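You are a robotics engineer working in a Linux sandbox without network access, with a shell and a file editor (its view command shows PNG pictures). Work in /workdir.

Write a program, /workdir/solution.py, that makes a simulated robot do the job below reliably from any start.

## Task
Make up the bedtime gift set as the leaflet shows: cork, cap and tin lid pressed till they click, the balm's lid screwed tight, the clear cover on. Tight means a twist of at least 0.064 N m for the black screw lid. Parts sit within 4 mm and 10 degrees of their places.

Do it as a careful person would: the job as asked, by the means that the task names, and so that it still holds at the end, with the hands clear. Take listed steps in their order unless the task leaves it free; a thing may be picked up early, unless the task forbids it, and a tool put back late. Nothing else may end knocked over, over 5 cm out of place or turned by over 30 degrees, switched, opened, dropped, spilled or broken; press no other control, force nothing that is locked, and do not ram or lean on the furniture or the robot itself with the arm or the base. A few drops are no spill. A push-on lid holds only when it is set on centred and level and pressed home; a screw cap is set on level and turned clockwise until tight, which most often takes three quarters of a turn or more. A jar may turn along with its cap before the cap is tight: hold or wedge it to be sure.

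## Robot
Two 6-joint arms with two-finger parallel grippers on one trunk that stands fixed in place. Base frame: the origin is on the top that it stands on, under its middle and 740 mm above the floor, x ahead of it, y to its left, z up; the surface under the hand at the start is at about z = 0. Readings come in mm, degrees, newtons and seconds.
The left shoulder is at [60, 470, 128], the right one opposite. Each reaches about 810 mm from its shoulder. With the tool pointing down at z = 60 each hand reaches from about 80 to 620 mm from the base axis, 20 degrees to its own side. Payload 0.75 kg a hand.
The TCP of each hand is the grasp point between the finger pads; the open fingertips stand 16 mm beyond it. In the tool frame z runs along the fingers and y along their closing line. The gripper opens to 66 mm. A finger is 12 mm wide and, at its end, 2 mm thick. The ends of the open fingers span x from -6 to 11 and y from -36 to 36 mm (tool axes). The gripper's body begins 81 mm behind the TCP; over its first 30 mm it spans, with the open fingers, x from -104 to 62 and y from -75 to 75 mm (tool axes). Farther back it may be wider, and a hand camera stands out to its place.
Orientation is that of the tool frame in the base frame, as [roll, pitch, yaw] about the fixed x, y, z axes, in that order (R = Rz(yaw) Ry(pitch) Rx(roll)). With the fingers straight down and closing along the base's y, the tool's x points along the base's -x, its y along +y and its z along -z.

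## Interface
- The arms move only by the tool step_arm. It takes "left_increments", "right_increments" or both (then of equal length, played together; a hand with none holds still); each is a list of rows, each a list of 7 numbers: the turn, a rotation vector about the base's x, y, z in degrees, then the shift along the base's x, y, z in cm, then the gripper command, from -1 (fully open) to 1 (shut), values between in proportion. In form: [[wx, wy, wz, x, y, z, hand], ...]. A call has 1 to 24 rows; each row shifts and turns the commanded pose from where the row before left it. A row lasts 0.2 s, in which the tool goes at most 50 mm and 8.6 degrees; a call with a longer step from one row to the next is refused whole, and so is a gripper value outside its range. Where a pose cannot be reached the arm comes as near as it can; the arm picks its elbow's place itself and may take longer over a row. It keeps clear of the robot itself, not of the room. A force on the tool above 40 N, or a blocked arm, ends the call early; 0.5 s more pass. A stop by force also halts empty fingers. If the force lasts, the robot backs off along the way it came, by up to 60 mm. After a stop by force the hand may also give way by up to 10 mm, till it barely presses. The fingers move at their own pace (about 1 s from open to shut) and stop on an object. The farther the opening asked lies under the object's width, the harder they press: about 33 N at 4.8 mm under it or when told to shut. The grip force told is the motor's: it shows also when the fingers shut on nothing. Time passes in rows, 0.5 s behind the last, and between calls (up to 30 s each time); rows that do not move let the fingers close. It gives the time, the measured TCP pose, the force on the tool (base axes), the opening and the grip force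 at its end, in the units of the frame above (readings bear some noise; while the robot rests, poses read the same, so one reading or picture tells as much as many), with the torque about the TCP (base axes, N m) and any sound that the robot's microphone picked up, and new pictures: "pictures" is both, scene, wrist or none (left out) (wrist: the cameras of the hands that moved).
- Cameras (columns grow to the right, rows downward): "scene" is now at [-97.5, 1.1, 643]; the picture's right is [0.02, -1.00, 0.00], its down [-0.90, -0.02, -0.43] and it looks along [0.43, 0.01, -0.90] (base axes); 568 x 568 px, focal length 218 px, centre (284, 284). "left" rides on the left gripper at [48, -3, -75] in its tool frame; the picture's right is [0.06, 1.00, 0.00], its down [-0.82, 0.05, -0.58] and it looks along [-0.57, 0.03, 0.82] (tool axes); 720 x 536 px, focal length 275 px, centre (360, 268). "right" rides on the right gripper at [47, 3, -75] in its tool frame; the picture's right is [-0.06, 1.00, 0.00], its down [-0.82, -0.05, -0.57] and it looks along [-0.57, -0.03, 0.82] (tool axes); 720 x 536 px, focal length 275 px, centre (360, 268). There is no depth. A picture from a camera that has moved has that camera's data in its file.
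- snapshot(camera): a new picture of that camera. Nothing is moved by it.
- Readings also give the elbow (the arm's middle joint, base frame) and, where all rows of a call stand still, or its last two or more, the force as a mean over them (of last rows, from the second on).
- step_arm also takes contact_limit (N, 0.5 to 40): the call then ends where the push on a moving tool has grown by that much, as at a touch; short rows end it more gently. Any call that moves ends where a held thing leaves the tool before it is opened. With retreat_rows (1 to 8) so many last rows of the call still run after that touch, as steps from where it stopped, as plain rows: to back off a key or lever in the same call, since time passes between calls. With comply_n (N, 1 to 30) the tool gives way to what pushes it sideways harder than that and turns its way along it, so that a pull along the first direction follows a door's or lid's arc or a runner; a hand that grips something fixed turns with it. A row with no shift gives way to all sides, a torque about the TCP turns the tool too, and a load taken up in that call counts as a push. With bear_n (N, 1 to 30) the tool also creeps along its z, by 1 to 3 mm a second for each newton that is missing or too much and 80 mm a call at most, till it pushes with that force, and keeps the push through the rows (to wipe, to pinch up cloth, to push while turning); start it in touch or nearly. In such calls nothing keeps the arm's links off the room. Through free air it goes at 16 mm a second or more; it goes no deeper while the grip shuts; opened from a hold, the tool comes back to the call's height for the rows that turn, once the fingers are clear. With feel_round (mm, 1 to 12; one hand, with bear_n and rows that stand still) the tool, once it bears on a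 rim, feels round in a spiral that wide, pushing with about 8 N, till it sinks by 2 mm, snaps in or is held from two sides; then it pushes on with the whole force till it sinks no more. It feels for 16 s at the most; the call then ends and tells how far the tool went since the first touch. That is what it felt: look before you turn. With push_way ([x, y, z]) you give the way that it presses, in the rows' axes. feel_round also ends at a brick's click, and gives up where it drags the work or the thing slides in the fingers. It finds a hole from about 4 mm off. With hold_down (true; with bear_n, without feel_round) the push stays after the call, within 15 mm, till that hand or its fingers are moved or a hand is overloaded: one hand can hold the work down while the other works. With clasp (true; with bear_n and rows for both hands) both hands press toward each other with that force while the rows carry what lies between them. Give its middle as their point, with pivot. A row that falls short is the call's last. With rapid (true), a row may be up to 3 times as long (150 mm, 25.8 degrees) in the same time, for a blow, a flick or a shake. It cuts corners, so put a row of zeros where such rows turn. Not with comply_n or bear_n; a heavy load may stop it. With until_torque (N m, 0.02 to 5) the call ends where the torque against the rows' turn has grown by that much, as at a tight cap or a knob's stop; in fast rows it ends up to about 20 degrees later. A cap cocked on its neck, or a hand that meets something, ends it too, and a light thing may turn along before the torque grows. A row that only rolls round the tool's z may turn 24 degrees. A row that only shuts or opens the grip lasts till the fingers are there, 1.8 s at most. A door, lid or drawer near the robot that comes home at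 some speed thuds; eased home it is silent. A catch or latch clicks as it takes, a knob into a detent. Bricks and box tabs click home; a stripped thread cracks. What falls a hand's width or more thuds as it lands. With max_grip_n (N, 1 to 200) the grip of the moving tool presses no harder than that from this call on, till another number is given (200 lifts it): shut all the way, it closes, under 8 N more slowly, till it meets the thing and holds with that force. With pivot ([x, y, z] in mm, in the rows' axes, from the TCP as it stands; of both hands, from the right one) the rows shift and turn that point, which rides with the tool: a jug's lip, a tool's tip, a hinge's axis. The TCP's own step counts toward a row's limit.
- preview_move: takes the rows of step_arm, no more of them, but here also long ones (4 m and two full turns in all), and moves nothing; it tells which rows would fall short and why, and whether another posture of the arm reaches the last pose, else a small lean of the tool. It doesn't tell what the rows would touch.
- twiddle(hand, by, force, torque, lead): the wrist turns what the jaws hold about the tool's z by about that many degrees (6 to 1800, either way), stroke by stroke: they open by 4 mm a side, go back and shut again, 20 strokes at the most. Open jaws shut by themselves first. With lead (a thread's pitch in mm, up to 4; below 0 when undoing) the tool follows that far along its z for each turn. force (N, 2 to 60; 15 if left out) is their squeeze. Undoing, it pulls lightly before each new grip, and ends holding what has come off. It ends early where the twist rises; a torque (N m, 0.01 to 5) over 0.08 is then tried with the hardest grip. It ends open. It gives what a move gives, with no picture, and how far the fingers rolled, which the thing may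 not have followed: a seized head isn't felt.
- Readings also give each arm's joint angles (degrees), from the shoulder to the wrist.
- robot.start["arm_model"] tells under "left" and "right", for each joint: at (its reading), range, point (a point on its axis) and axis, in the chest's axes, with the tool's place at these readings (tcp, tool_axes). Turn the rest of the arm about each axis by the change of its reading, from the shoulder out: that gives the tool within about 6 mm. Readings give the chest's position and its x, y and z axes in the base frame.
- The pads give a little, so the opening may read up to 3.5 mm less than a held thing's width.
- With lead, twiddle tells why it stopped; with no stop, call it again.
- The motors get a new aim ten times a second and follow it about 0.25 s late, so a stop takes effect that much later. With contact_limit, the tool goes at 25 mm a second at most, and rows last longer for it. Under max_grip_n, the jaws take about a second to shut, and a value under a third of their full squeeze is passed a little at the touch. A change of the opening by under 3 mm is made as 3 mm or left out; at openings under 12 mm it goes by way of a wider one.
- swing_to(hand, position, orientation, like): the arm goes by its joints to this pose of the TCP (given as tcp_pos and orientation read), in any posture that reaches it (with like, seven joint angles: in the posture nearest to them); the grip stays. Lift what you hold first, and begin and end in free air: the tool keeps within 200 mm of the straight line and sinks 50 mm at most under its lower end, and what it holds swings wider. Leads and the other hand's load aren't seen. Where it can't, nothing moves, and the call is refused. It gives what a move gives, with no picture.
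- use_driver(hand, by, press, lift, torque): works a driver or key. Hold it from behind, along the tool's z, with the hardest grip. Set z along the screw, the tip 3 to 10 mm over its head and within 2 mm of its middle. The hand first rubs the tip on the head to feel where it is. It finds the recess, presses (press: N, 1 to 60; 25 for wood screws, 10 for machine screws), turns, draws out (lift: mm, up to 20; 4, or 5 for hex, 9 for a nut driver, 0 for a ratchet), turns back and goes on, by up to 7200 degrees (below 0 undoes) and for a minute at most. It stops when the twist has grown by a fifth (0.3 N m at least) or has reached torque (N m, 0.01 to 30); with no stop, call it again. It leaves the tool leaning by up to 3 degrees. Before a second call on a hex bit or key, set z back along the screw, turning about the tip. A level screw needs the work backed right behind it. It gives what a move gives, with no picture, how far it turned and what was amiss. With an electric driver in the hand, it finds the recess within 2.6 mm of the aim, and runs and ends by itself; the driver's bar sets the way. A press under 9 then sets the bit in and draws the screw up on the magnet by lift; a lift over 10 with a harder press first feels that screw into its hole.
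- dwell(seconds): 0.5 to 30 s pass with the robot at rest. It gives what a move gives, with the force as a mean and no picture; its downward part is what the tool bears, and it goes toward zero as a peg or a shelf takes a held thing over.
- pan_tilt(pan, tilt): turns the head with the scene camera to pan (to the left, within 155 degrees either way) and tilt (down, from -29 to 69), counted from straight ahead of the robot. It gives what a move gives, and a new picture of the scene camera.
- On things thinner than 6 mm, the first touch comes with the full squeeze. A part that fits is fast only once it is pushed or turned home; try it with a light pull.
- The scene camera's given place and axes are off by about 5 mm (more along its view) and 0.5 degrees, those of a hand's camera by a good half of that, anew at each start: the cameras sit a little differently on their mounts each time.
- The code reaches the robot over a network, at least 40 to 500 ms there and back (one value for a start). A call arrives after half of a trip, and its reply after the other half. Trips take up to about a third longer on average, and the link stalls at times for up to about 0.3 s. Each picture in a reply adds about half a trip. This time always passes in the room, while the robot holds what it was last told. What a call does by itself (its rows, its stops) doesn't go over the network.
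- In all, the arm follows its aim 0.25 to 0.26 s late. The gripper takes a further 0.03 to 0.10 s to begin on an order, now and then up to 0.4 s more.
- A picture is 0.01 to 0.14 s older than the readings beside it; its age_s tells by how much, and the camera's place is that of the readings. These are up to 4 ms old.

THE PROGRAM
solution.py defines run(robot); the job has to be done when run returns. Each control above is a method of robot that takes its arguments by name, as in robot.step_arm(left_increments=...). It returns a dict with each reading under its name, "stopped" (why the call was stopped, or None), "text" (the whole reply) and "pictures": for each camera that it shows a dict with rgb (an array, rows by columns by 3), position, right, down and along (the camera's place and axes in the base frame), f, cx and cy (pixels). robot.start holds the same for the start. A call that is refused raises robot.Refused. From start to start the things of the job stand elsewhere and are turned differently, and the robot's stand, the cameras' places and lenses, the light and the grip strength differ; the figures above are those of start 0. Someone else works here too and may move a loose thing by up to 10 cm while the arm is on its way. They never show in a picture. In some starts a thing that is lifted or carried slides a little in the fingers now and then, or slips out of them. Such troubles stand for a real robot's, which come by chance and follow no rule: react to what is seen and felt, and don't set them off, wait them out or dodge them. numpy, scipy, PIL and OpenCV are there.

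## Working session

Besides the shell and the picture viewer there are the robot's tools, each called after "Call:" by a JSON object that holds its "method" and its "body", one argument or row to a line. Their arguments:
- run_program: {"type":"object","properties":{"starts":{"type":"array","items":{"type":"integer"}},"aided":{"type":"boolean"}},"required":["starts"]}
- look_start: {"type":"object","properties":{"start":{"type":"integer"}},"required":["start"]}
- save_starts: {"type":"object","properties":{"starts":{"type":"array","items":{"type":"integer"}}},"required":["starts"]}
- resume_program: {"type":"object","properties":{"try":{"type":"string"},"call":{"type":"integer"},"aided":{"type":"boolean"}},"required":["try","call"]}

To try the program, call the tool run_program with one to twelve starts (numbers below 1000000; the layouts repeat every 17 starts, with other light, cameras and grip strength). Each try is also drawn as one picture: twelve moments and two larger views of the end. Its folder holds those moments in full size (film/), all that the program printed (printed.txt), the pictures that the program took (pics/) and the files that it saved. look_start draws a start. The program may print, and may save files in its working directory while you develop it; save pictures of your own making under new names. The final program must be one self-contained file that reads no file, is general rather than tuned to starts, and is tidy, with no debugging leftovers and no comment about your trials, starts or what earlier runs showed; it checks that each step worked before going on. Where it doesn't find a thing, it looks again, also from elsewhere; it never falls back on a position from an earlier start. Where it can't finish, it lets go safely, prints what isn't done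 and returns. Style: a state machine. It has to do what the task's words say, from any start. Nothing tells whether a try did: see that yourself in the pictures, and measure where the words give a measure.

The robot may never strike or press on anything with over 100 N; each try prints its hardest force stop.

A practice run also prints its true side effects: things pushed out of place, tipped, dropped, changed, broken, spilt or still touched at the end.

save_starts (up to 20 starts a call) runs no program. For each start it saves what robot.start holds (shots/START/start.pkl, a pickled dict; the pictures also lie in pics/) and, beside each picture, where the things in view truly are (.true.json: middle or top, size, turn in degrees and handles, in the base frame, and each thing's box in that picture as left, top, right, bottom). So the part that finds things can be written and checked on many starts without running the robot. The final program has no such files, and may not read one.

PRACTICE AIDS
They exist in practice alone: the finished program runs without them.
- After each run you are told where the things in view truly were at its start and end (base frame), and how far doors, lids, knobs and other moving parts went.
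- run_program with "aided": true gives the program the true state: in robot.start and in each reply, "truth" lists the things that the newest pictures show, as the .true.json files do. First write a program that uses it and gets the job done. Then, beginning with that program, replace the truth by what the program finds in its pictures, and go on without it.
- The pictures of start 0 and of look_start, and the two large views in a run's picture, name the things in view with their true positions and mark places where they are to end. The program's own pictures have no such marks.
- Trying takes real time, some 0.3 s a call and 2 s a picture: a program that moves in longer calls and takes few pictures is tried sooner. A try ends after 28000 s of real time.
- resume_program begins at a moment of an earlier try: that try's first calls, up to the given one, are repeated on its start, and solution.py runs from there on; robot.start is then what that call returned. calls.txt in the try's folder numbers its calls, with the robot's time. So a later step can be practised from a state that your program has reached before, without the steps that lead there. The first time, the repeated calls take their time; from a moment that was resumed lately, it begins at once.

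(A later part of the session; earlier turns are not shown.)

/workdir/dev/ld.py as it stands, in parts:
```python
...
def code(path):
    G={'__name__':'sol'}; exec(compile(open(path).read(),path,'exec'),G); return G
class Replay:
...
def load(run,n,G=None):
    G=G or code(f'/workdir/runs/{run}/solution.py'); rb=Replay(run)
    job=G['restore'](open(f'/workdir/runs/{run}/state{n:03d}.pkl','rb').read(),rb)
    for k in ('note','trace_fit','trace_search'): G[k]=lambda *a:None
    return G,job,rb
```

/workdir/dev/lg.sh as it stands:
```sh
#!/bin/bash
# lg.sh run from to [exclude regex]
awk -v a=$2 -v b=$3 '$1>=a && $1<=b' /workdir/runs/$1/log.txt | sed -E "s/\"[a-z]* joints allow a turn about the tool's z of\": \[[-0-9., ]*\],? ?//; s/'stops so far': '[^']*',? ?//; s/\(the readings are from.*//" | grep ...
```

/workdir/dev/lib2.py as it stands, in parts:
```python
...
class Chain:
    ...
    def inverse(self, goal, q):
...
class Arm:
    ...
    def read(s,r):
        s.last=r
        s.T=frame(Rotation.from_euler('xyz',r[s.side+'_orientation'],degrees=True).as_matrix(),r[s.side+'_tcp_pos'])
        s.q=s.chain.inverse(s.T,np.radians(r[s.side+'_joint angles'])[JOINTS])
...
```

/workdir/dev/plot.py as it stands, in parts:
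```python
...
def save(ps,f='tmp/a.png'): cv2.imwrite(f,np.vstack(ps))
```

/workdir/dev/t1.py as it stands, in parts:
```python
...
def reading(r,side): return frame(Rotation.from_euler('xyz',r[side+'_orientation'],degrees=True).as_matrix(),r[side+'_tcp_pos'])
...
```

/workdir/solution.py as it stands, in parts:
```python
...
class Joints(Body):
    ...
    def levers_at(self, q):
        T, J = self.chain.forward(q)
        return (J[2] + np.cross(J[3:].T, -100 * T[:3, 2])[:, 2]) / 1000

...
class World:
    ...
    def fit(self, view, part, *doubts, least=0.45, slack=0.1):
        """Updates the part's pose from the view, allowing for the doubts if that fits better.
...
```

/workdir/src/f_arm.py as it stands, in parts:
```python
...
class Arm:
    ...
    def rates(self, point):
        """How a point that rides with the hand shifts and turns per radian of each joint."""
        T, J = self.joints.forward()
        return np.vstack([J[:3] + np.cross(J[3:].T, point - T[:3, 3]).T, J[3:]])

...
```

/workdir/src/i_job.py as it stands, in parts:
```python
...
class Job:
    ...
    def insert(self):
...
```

View /tmp/m.png

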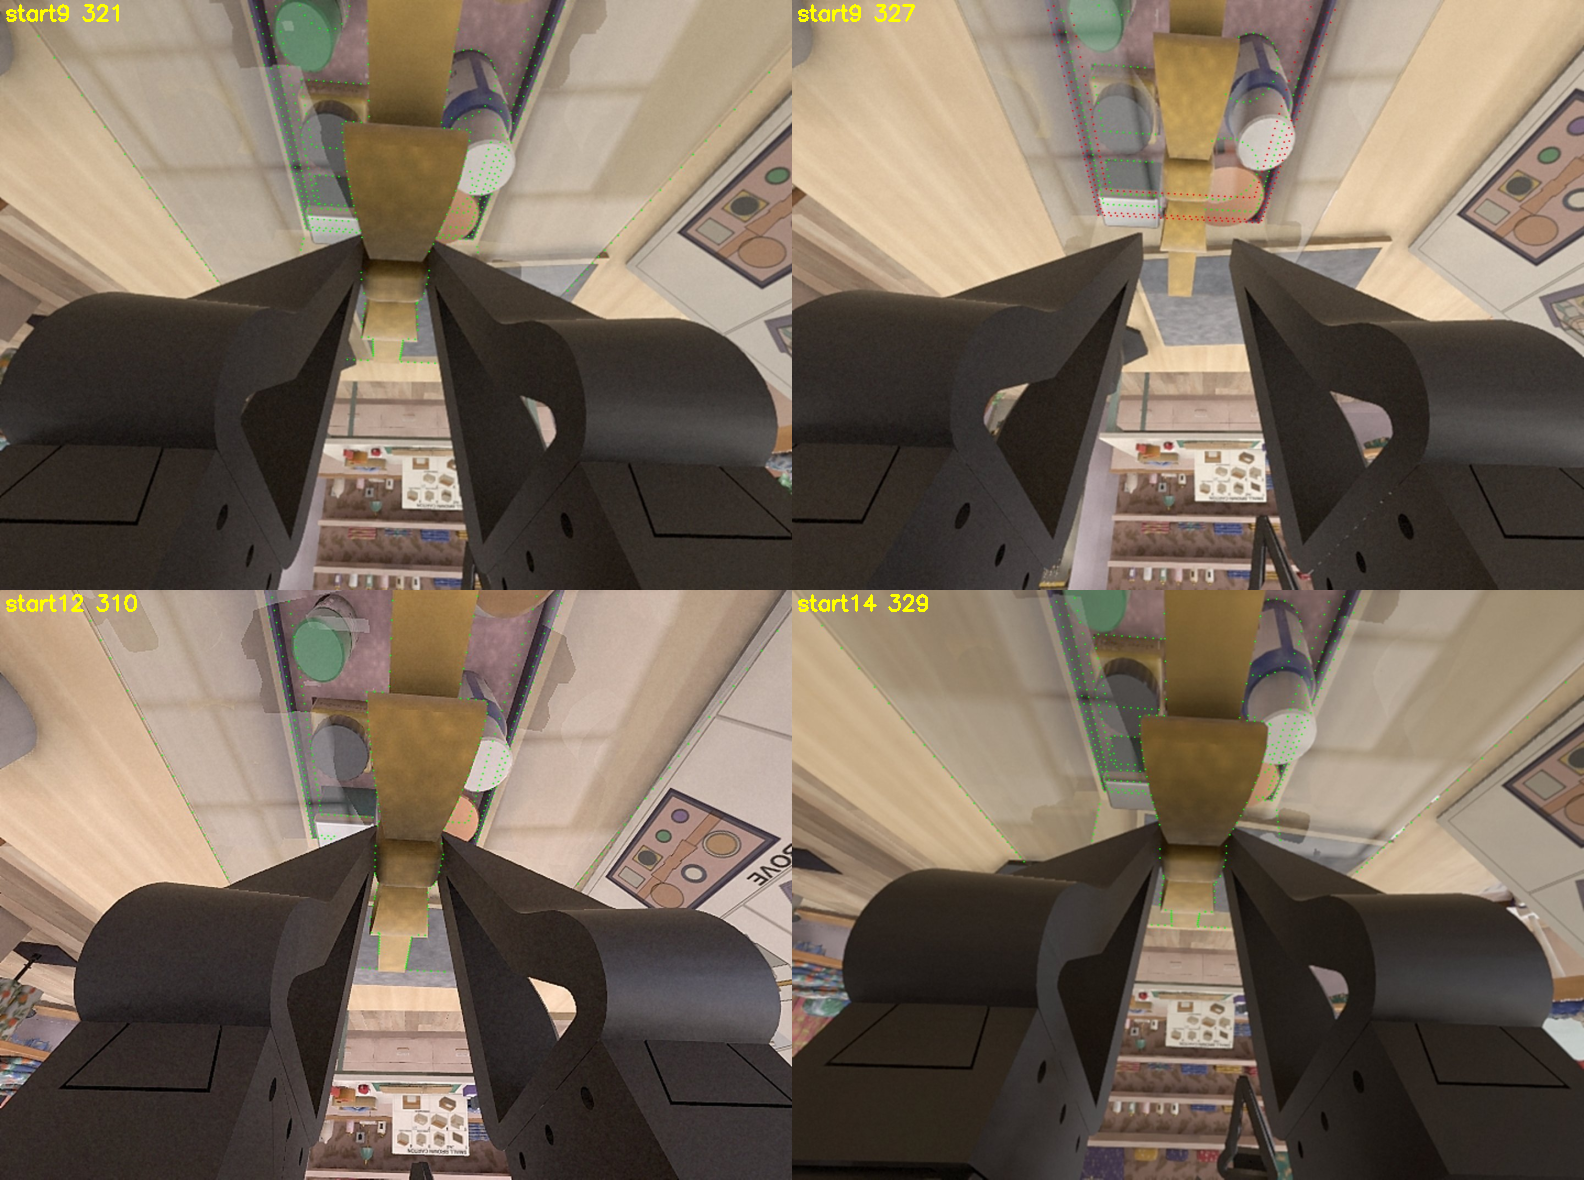

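```bash
cd /workdir/dev; cat j1.py k1.py; W=130 ./lg.sh 016_start12 292 314 'fit |CHECK|search|STATE'
```

```text
import sys; sys.path.insert(0,'/workdir/dev')
from off import *
def replies(run):
    out=[]; f=open(f'/workdir/runs/{run}/replies.pkl','rb')
    while True:
        try: out.append(pickle.load(f))
        except EOFError: return out
def series(run,side,start):
    ch=Chain(start,side)
    def rd(r):
        T=frame(Rotation.from_euler('xyz',r[side+'_orientation'],degrees=True).as_matrix(),r[side+'_tcp_pos'])
        return T,ch.inverse(T,np.radians(r[side+'_joint angles'])[JOINTS])
    C,q=rd(start); aim=q.copy(); out=[]
    for n,name,k,r in replies(run):
        rows=k.get(side+'_increments')
        if not rows: continue
        aims=[aim]
        for row in rows:
            C=nudge(C,np.r_[np.array(row[3:6])*10,np.radians(row[:3])]); a=ch.inverse(C,aims[-1]); aims.append(a if a is not None else aims[-1])
        T,q1=rd(r); aim=aims[-1]
        out.append(dict(n=n,aims=np.array(aims),q0=q,q=q1,T=T,stopped=r['stopped'],f=np.array(r[side+'_force']),lev=Joints(ch).levers_at(q1),t=r['time_s'],r=r))
        q=q1
        if r['stopped']: C,aim=T,q1
    return out
if __name__=='__main__':
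    S=series('009_start0','right',pickle.load(open('/workdir/shots/0/start.pkl','rb')))
    for s in S[:42]:
        print(s['n'],len(s['aims'])-1,'dq',np.degrees(s['q']-s['q0'])[[1,2,4]].round(1),'last',np.degrees(s['aims'][-1]-s['aims'][max(0,len(s['aims'])-4)])[[1,2,4]].round(1),'aim-q',np.degrees(s['aims'][-1]-s['q']).round(2),'fz',s['f'][2])
import sys,pickle
def replies(run):
    f=open(f'/workdir/runs/{run}/replies.pkl','rb'); out=[]
    while 1:
        try: out.append(pickle.load(f))
        except EOFError: return out
if __name__=='__main__':
  for run in sys.argv[1:]:
    s=''
    for n,name,k,r in replies(run):
        side='left' if 'left_increments' in k else 'right' if 'right_increments' in k else None
        if side and 'time_s' in r and r[side+'_grip_width']<27 and n<64 and k[side+'_increments'][-1][6]>.3:
            s+=f" {n}:{r['time_s']:.0f}s {r[side+'_grip_width']}/{r[side+'_gripper_force']}"+('!' if r['stopped'] else '')
    print(run,s[:700])
292 741 in hand vs plan [-1.22 -0.07 0.15 0.36 -0.03 -0.1] width 19.20
295 751 hover [0.45 -0.23 -6.29 0.3 0.2 -0.22] over 6.29
296 754 hover [0.2 -0.31 -6.37 0.36 0.23 0.08] over 6.37
297 758 sunk 11.37 [0.54 -0.75 32.47 -0.25 -0.14 -0.11] [-4.6, 8.7, -1.7]
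298 760 sunk 6 [0.05 0.69 32.3 -0.05 -0.06 -0.24] [-4.0, 5.8, -1.3]
299 762 sunk 9 [0.11 -0.53 31.28 -0.25 -0.04 -0.24] [-0.4, -0.4, 2.3]
300 762 seen [0.24 -0.55 31.28 -0.24 -0.09 -0.22] entry 28.00 ([308.0, -12.0, 97.0], -96.0, 0, [36.0, 158.0])
302 767 hover [-0.49 -0.4 -7.11 0.3 0.18 -0.01] over 7.11
303 770 hover [0.76 -1.64 -8.73 0.11 0.05 -0.09] over 8.73
304 773 hover [-1.18 0.78 -8.95 0.63 0.46 -0.02] over 8.95
305 776 hover [-0.33 1.39 -9.38 0.73 0.29 -0.19] over 9.38
307 781 hover [0.6 -0.48 -8.49 0.38 0.12 -0.16] over 8.49
308 784 hover [0.03 -0.85 -8.37 0.38 0.23 0.02] over 8.37
309 786 hover [-0.16 -0.63 -8.58 0.4 0.33 0.08] over 8.58
310 789 hover [-0.09 0.09 -8.89 0.6 0.31 -0.03] over 8.89
311 793 sunk 13.89 [0.47 -0.78 30.13 -0.08 -0.06 0.04] [-7.0, 9.3, -2.7]
312 795 sunk 6 [-0.21 0.06 30.46 0.13 0.03 -0.28] [-6.1, 10.1, -3.3]
313 797 sunk 9 [0.1 0.31 27.68 0.34 0.21 0.17] [-5.5, 9.7, -2.2]
314 797 seen [0.17 0.51 27.74 0.4 0.18 0.17] entry 28.00 ([308.0, -12.0, 94.0], -95.0, 1, [31.0, 156.0])
```

```bash
cd /workdir/dev; cat > j8.py <<'E'
"""j8.py run checkpoint last: aims vs joints per call"""
import sys; sys.path.insert(0,'/workdir/dev')
from ld import *
import builtins
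def track(run,n,last):
    p=builtins.print; builtins.print=lambda *a,**k:None
    G,job,rb=load(run,n); builtins.print=p
    arm=job.arm; C,aim=arm.command,arm.aim; q0=arm.q
    for i in range(n+1,last+1):
        if i not in rb.calls: break
        name,k=rb.calls[i]; rows=k.get(arm.side+'_increments')
        if not rows: continue
        a0=aim
        for r in rows:
            C=G['nudge'](C,np.r_[np.array(r[3:6])*10,np.radians(r[:3])]); aim=arm.chain.inverse(C,aim)
        r=dict(rb.R[i]); arm.read(r)
        yield i,len(rows),np.degrees(aim-a0),np.degrees(arm.q-q0),np.degrees(aim-arm.q),arm,r
        q0=arm.q
if __name__=='__main__':
    np.set_printoptions(precision=2,suppress=True,linewidth=200,sign=' ',floatmode='fixed')
    for i,n,da,dq,lag,arm,r in track(sys.argv[1],int(sys.argv[2]),int(sys.argv[3])):
        print(i,n,'daim',da[:5],'dq',dq[:5],'aim-q',lag[:5],'z %.1f'%arm.reading[2,3])
    print('rates z',arm.rates(arm.reading[:3,3])[2]*np.pi/180,'bias',np.degrees(arm.bias),'lev',arm.joints.levers)
E
python3 j8.py 016_start12 292 313 | sed -E 's/ +/ /g'
```

```text
293 17 daim [ 47.15 27.70 -46.55 -5.85 10.47] dq [ 47.26 28.54 -47.70 -6.01 11.28] aim-q [ 0.07 -3.03 0.28 0.05 -0.71] z 184.1
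294 4 daim [-0.74 -0.77 4.04 0.84 -3.66] dq [-0.47 -0.82 4.12 0.50 -3.81] aim-q [-0.20 -2.98 0.20 0.39 -0.56] z 170.4
295 9 daim [ 0.24 0.80 1.32 -0.26 -1.43] dq [ 0.11 -0.41 2.07 -0.06 -2.09] aim-q [-0.07 -1.77 -0.55 0.19 0.10] z 163.4
296 4 daim [-0.06 0.00 -0.00 0.08 -0.05] dq [-0.06 0.02 -0.06 0.08 0.09] aim-q [-0.07 -1.79 -0.49 0.19 -0.05] z 163.5
297 8 daim [-0.00 1.75 0.00 0.00 0.00] dq [-0.03 0.26 -0.08 0.04 -0.03] aim-q [-0.05 -0.30 -0.41 0.15 -0.02] z 161.6
298 6 daim [ 0.00 -0.31 -0.00 -0.00 0.00] dq [-0.03 -0.05 0.09 -0.01 0.20] aim-q [-0.02 -0.56 -0.50 0.16 -0.22] z 161.4
299 7 daim [-0.00 0.27 0.00 0.00 -0.00] dq [-0.01 0.05 0.14 0.13 -0.35] aim-q [-0.01 -0.34 -0.64 0.03 0.13] z 160.4
301 4 daim [-0.06 -0.92 -1.98 -0.14 1.84] dq [-0.08 -0.01 -1.28 0.04 1.58] aim-q [ 0.01 -1.25 -1.34 -0.14 0.38] z 167.0
302 8 daim [ 0.04 -0.68 1.30 0.17 -1.32] dq [ 0.03 -0.05 0.67 -0.12 -1.08] aim-q [ 0.02 -1.88 -0.71 0.14 0.15] z 164.2
303 4 daim [ 0.07 0.00 -0.00 -0.02 -0.03] dq [ 0.04 -0.05 -0.27 0.00 0.57] aim-q [ 0.05 -1.83 -0.44 0.12 -0.45] z 165.9
304 4 daim [ 0.02 -0.00 0.00 0.01 -0.32] dq [-0.00 -0.11 0.22 -0.07 -0.77] aim-q [ 0.08 -1.71 -0.65 0.20 -0.00] z 166.2
305 4 daim [ 0.02 -0.00 0.00 0.06 0.23] dq [ 0.01 0.05 -0.14 0.18 0.09] aim-q [ 0.09 -1.76 -0.52 0.09 0.14] z 166.6
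306 3 daim [-0.08 0.93 -1.75 -0.31 1.76] dq [ 0.01 -0.04 -1.08 -0.38 1.48] aim-q [ 0.01 -0.80 -1.19 0.15 0.42] z 172.1
307 9 daim [ 0.00 -0.69 1.74 0.30 -1.55] dq [-0.02 0.01 1.22 0.37 -1.23] aim-q [ 0.03 -1.50 -0.67 0.08 0.10] z 165.8
308 4 daim [ 0.02 -0.00 0.00 -0.07 -0.12] dq [-0.03 -0.05 0.10 -0.03 -0.07] aim-q [ 0.08 -1.45 -0.77 0.05 0.05] z 165.7
309 4 daim [ 0.05 0.00 -0.00 -0.01 -0.14] dq [ 0.04 0.01 -0.05 -0.07 -0.01] aim-q [ 0.09 -1.46 -0.72 0.11 -0.09] z 165.9
310 4 daim [ 0.01 0.00 0.00 0.06 -0.09] dq [-0.01 -0.07 0.09 0.10 -0.20] aim-q [ 0.11 -1.39 -0.81 0.07 0.02] z 166.2
311 9 daim [ 0.00 1.96 -0.00 -0.00 0.00] dq [ 0.03 0.64 0.14 -0.05 -0.21] aim-q [ 0.08 -0.07 -0.94 0.12 0.23] z 159.4
312 6 daim [-0.00 -0.19 0.00 0.00 -0.00] dq [ 0.01 0.08 -0.22 0.02 0.41] aim-q [ 0.07 -0.35 -0.72 0.10 -0.18] z 159.7
313 7 daim [ 0.00 0.40 0.00 -0.00 0.00] dq [-0.04 0.31 -0.01 -0.04 -0.09] aim-q [ 0.11 -0.25 -0.71 0.14 -0.09] z 156.9
rates z [ 0.00 -9.51 -5.93 0.65 -0.69 0.01] bias [ 0.05 -0.41 -0.05 0.11 -0.15 0.02] lev [ 0.00 -0.52 -0.32 0.02 -0.02 0.00]
```

```bash
cd /workdir/dev; cat > j9.py <<'E'
import sys; sys.path.insert(0,'/workdir/dev')
from ld import *
import builtins
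np.set_printoptions(precision=2,suppress=True,linewidth=200,sign=' ',floatmode='fixed')
D=[]
for d in sorted(glob.glob('/workdir/runs/016_*')):
    run=d.split('/')[-1]; cps=sorted(int(f[-7:-4]) for f in glob.glob(d+'/state*.pkl'))
    G=code(d+'/solution.py'); p=builtins.print; builtins.print=lambda *a,**k:None; rb=Replay(run); builtins.print=p
    for n,m in zip(cps,cps[1:]+[999]):
        job=G['restore'](open(f'{d}/state{n:03d}.pkl','rb').read(),rb)
        for side,arm in job.world.arms.items():
            C,aim,q0=arm.command,arm.aim,arm.q
            if arm.adrift: continue
            for i in range(n+1,m+1):
                if i not in rb.calls or rb.calls[i][0]=='swing_to': break
                name,k=rb.calls[i]; rows=k.get(side+'_increments')
                if not rows: continue
                A=[aim]
                for r in rows:
                    C=G['nudge'](C,np.r_[np.array(r[3:6])*10,np.radians(r[:3])]); aim=arm.chain.inverse(C,aim); A.append(aim)
                r=rb.R[i]
                if r['stopped'] or aim is None: break
                T=G['frame'](G['Rotation'].from_euler('xyz',r[side+'_orientation'],degrees=True).as_matrix(),r[side+'_tcp_pos'])
                q=arm.chain.inverse(T,np.radians(r[side+'_joint angles'])[G['JOINTS']]); lev=arm.joints.levers_at(q); A=np.degrees(np.array(A))
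                sinkish=abs(A[-1,2]-A[0,2])<.02
                for j in (1,2):
                    st=np.diff(A[:,j]); dq=np.degrees(q-q0)[j]
                    if abs(dq)>.5 and (st*np.sign(dq)>-.03).all() and not sinkish and not (job.part and job.fit.closure and T[2,3]<125 and job.arm is arm and r[side+'_grip_width']<3):
                        D.append((int(run[9:]),side=='left',j,np.sign(dq),abs(lev[j]),np.degrees(aim-q)[j],abs(st).max(),T[2,3],r[side+'_grip_width']))
                q0=q
D=np.array(D); np.save('/tmp/band.npy',D)
for j in (1,2):
  print('joint',j)
  for lo,hi in ((.1,.25),(.25,.33),(.33,.41),(.41,.48),(.48,.6)):
    o=[]
    for s in (1,-1):
      for slow in (1,0):
        X=D[(D[:,2]==j)&(D[:,3]==s)&(D[:,4]>lo)&(D[:,4]<=hi)&((D[:,6]<2.2)==slow)][:,5]
        o.append(f"{'+' if s>0 else '-'}{'slow' if slow else 'fast'} n{len(X):3d} {np.median(X):5.2f}±{np.std(X):.2f}" if len(X)>2 else ' '*21)
    print(lo,hi,' | '.join(o))
E
python3 j9.py
```

```text
joint 1
0.1 0.25 +slow n 11  0.05±0.32 | +fast n 14  0.35±0.27 |                       | -fast n 59 -1.22±0.26
0.25 0.33 +slow n  5  0.05±0.06 | +fast n 19  0.05±0.28 | -slow n  5 -1.57±0.18 | -fast n 79 -1.49±0.29
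0.33 0.41 +slow n 52 -0.05±0.27 | +fast n 34 -0.13±0.26 | -slow n 17 -2.16±0.19 | -fast n 25 -1.94±0.25
0.41 0.48 +slow n 39 -0.11±0.33 | +fast n 39 -0.11±0.41 | -slow n 14 -2.27±0.28 | -fast n 26 -2.19±0.32
0.48 0.6 +slow n 30 -0.33±0.37 | +fast n 37 -0.11±0.85 | -slow n 15 -2.92±0.36 | -fast n 20 -2.59±0.25
joint 2
0.1 0.25 +slow n 40  0.16±0.29 | +fast n  4  0.06±0.16 | -slow n 22 -0.70±0.28 |                      
0.25 0.33 +slow n166  0.09±0.51 | +fast n149  0.08±0.48 | -slow n126 -0.74±0.51 | -fast n118 -0.91±0.98
0.33 0.41 +slow n  6 -0.24±0.50 |                       | -slow n 16 -0.82±0.38 |                      
0.41 0.48                       |                       |                       |                      
0.48 0.6                       |                       |                       |                      
```

```bash
cd /workdir; ls; wc -l src/*; cat build.sh
```

```text
build.sh
dev
pics
runs
shots
solution.py
src
start0
tmp
  102 src/a_geom.py
  131 src/b_shapes.py
  167 src/c_belief.py
  129 src/d_parts.py
  210 src/e_view.py
  220 src/f_arm.py
  225 src/g_world.py
  159 src/h_plan.py
  486 src/i_job.py
 1829 total
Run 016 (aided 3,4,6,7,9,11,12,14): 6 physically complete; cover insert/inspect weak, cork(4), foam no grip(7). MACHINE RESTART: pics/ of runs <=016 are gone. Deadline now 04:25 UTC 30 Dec
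SCREW truth: thread takes ~545 deg (1.5 turns) then hard stop (0.06 N m/deg), lid centre z=49; the 335 deg 'tight' of run 015 was fingers dragging on the jar.
#!/bin/sh
# usage: build.sh [extra files]; concatenates src/*.py (and the extras) into solution.py
cd /workdir; cat src/*.py "$@" > solution.py
```

```bash
cd /workdir; cat src/f_arm.py
```

```text
# ---------------------------------------------------------------- moving an arm

PLAY = np.radians([0.2, 0.85, 0.48, 0.25, 0.3, 0.22])  # how far friction makes each joint trail
SAG = np.radians([0, 2.3, 1.1, 0, 0, 0])  # how far the arm's weight draws it, per metre of lever
STIFFNESS = np.array([62, 111, 144, 8, 54, 5.6]) * 1e3  # N mm per radian
SLACK = doubt(0.6, 0.2)  # what the arm's model leaves unexplained
SHOULDER, ROLL, FINE = 1, 5, [0, 3, 4, 5]
WIDEST, HARDEST = 66.0, 200.0


class Trouble(Exception):
    """A step did not work out."""


class Arm:
    def __init__(self, robot, side, belief):
        self.robot, self.side, self.belief = robot, side, belief
        self.chain = Chain(robot.start, side)
        self.base = Shape([Solid(np.vstack([circle(r, z, *self.chain.shoulder[:2], n=16) for z in (0, top)]))
                           for r, top in ((92, 135), (45, 330))])
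        errors = np.radians([1.3, 0.6, 0.6, 2.3, 2.3, 2.3, 0.01, 1.5, 1.5, 2, 2, 0.01])
        self.joints = belief.put(Joints(self.chain), None, np.zeros(12), np.diag(errors ** 2))
        self.hand = belief.put(Body(), self.joints, np.eye(4), SLACK)
        self.fingers = belief.put(Part("fingers", None), self.hand, np.eye(4), doubt(0.4, 0.1))
        self.sounds = ""
        self.read(robot.start)
        mount = inv(self.reading) @ camera_pose(robot.start["pictures"][side])
        self.camera = belief.put(Body(), self.hand, mount, doubt(2.5, 0.25))
        self.bias, self.way = np.zeros(6), np.zeros(6)
        self.opening, self.grip_limit = WIDEST, HARDEST
        self.load = None
        self.let_drift()

    def read(self, reply):
        self.reply = reply
        self.sounds += " " + str(reply.get("heard") or "")
        turned = Rotation.from_euler("xyz", reply[self.side + "_orientation"], degrees=True)
        self.reading = frame(turned.as_matrix(), reply[self.side + "_tcp_pos"])
        angles = np.radians(reply[self.side + "_joint angles"])[JOINTS]
        exact = self.chain.inverse(self.reading, angles)
        self.q = angles if exact is None else exact
        self.belief.fade(self.hand, np.exp(-norm(self.q - self.joints.q)), SLACK)
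        self.joints.read(self.q)
        self.width = reply[self.side + "_grip_width"]
        self.squeeze = reply[self.side + "_gripper_force"]
        self.fingers.looks = fingers(round(self.width))
        elbow, wrist = reply[self.side + "_elbow"], apply(self.reading, self.chain.wrist)
        hand = np.vstack([oblong(166, 150, z, x=-21) for z in (-81, -120)] + [oblong(20, 80, 16)])
        self.links = Shape([self.base.solids[0], bar(self.chain.shoulder, elbow, 45), bar(elbow, wrist, 45),
                            bar(wrist, apply(self.reading, (0, 0, -100)), 45), Solid(apply(self.reading, hand))])

    def pose(self):
        return self.hand.pose()

    def solve(self, goal, near=None, margin=4.0):
        """The readings of the joints at which the hand truly has that pose, or None."""
        goal = goal @ inv(self.hand.value)
        if self.chain.stretch(goal) > 0.995:
            return None
        q = self.chain.inverse(goal, self.posture(goal) if near is None else near)
        if q is None:
            return None
        if near is None:
            q = wrap(q, 2 * np.pi)
        q = q - self.joints.error_at(q)
        low, high = self.chain.limits.T
        return q if np.degrees(np.minimum(q - low, high - q)).min() > margin else None

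    def posture(self, goal):
        """Roughly the joint angles for the goal, with the elbow up and the wrist bent down."""
        q = np.radians([0, 20, 70, 0, 80, 0.0])
        x, y, _ = apply(goal, self.chain.wrist) - self.chain.shoulder
        q[0] = np.arctan2(y, x) * np.sign(self.chain.axes[0, 2])
        T, J = self.chain.forward(q)
        q[ROLL] = np.radians(yaw_of(inv(T) @ goal)) * np.sign(J[3:, ROLL] @ T[:3, 2])
        return q

    def rates(self, point):
        """How a point that rides with the hand shifts and turns per radian of each joint."""
        T, J = self.joints.forward()
        return np.vstack([J[:3] + np.cross(J[3:].T, point - T[:3, 3]).T, J[3:]])

    def let_drift(self):
        """The commanded pose is no longer known, except that it is near the measured one."""
        self.command, self.aim, self.adrift = self.reading, self.q, True

    def anchor(self):
        """In free air: makes the commanded pose known again."""
        if self.adrift:
            orientation = Rotation.from_matrix(self.command[:3, :3]).as_euler("xyz", degrees=True)
            try:
                self.read(self.robot.swing_to(
                    hand=self.side, position=self.command[:3, 3].tolist(), orientation=orientation.tolist(),
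                    like=self.reply[self.side + "_joint angles"]))
            except self.robot.Refused:
                note("anchor refused")  #D
                return
            self.adrift = False

    def play(self, aims, hold=0, look=False):
        """Sends joint aims, one a row."""
        rows, grip = [], 1 - 2 * self.opening / WIDEST
        for aim in aims:
            pose = self.chain.forward(aim)[0]
            step = gap(pose, self.command)
            count = int(max(norm(step[:3]) / 48, np.degrees(norm(step[3:])) / 8.4)) + 1
            rows += [[*np.degrees(step[3:] / count).tolist(), *(step[:3] / 10 / count).tolist(), grip]] * count
            self.command, self.aim = pose, aim
        rows += [[0, 0, 0, 0, 0, 0, grip]] * hold
        for first in range(0, len(rows), 24):
            pictures = "wrist" if look and first + 24 >= len(rows) else "none"
            self.read(self.robot.step_arm(**{self.side + "_increments": rows[first:first + 24]},
                                          pictures=pictures, max_grip_n=self.grip_limit))
            short = any(key.startswith(self.side + " hand out of reach") for key in self.reply)
            if self.reply["stopped"] or short:
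                self.let_drift()
                raise Trouble(f"the {self.side} arm stopped: {self.reply['stopped'] or 'out of reach'}")

    def rest(self, q):
        """The aim that holds the joints at q with no help from friction."""
        return q + SAG * self.joints.levers_at(q) + self.bias

    def lead(self, path):
        """The aims that draw the joints along the path against their friction."""
        aims, turned, last = [], np.zeros(6), self.q.copy()
        for q in path:
            going = np.abs(q - last) > np.radians(0.05)
            way = np.where(going, np.sign(q - last), self.way)
            turned = turned * (way == self.way) + np.abs(q - last) * going
            self.way, last = way, np.where(going, q, last)
            aims.append(self.rest(q) + way * PLAY)
        return aims, turned

    def follow(self, poses, look=False, free=True, shake=0.0):
        """Goes through the poses, one a row. In free air it learns how far the joints trail."""
        path, q = [], self.q
        for pose in poses:
            q = self.solve(pose, q, margin=1.0)
            if q is None:
                raise Trouble(f"the {self.side} arm cannot reach where it has to go")
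            path.append(q)
        aims, turned = self.lead(path)
        if shake:
            aims += [aims[-1], *shaken(self.rest(q), shake)]
            turned[FINE], self.way = np.inf, np.zeros(6)
        self.play(aims, 1, look)
        if free:
            self.bias += np.minimum(turned / np.radians(1.0), 0.8) * np.clip(q - self.q, -0.02, 0.02)

    def line(self, start, goal, pace):
        """Poses on the straight way, at most pace mm apart, that ease in at the goal."""
        way = gap(goal, start)
        count = int(max(norm(way[:3]) / pace, np.degrees(norm(way[3:])) / 5)) + 1
        return [nudge(start, way * share) for share in eased(count)]

    def go(self, goal, pace=20, **options):
        self.follow(self.line(self.pose(), goal, pace), **options)

    def correct(self, error, look=False):
        """Adds the hand's error to the command, which creeps up on the goal without overshoot."""
        self.play([self.aim + np.linalg.lstsq(self.joints.forward()[1], error, rcond=1e-5)[0]], 1, look)

    def trim(self, point, error, shake, look=False):
        """Takes out a point's level error and its yaw with the joints that follow small orders."""
        weights = np.array([10, 10, 0, 60, 60, 1000])
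        aim = self.aim.copy()
        aim[FINE] += np.linalg.lstsq(self.rates(point)[:, FINE] * weights[:, None],
                                     error * weights, rcond=None)[0]
        self.play(shaken(aim, shake), 1, look)

    def sink(self, point, depth, wiggle=0.0, look=False):
        """Lowers the point by the shoulder alone, which keeps it on a known arc."""
        rate = self.rates(point)[2, SHOULDER]
        first = self.rest(self.q)[SHOULDER] - np.sign(rate) * PLAY[SHOULDER]
        aims = np.tile(self.aim, (int(depth / 2) + 2, 1))
        aims[:, SHOULDER] = first - np.linspace(0, depth, len(aims)) / rate
        aims[:-1, ROLL] += np.radians(wiggle) * (-1) ** np.arange(len(aims) - 1)
        self.way[SHOULDER] = -np.sign(rate)
        self.play(aims, 1, look)

    def bear(self, q, point, force):
        """From the joint angles q, at which the point touches, presses straight down."""
        give = -force * self.rates(point)[2] / STIFFNESS
        aim = self.rest(q) + give + PLAY * np.tanh(give / PLAY)
        self.play([self.aim + (aim - self.aim) * share for share in (0.33, 0.67, 1)], 1)

    def roll(self, degrees):
        """Turns the hand about its own axis: clockwise, if it points down."""
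        self.play([self.aim + self.chain.clockwise * np.radians(degrees) * np.eye(6)[ROLL]], 1)

    def rolled(self):
        """How far the hand is turned clockwise from the middle of its range, in degrees."""
        return self.chain.clockwise * np.degrees(self.q[ROLL])

    def twist(self):
        """The torque against a clockwise turn, with the wrist's friction."""
        return -self.reading[:3, 2] @ self.reply[self.side + "_wrist_torque"]

    def set_fingers(self, opening, limit=HARDEST):
        self.opening, self.grip_limit = float(np.clip(opening, 0, WIDEST)), limit
        self.play([], 3)

    def view(self):
        """A picture from where the hand is now."""
        pictures = self.reply.get("pictures") or {}
        if self.side not in pictures:
            pictures = self.robot.snapshot(camera=self.side)["pictures"]
        return View(pictures[self.side], self.camera)


def eased(count):
    """Shares of a way in count even steps, of which the last is cut into two."""
    return [k / count for k in range(1, count)] + [1 - 0.3 / count, 1.0]


def shaken(aim, degrees):
    """The aim with a jerk of the hand's roll, which frees the light joints from friction."""
    return [aim, aim + np.radians(degrees) * np.eye(6)[ROLL], aim]
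```

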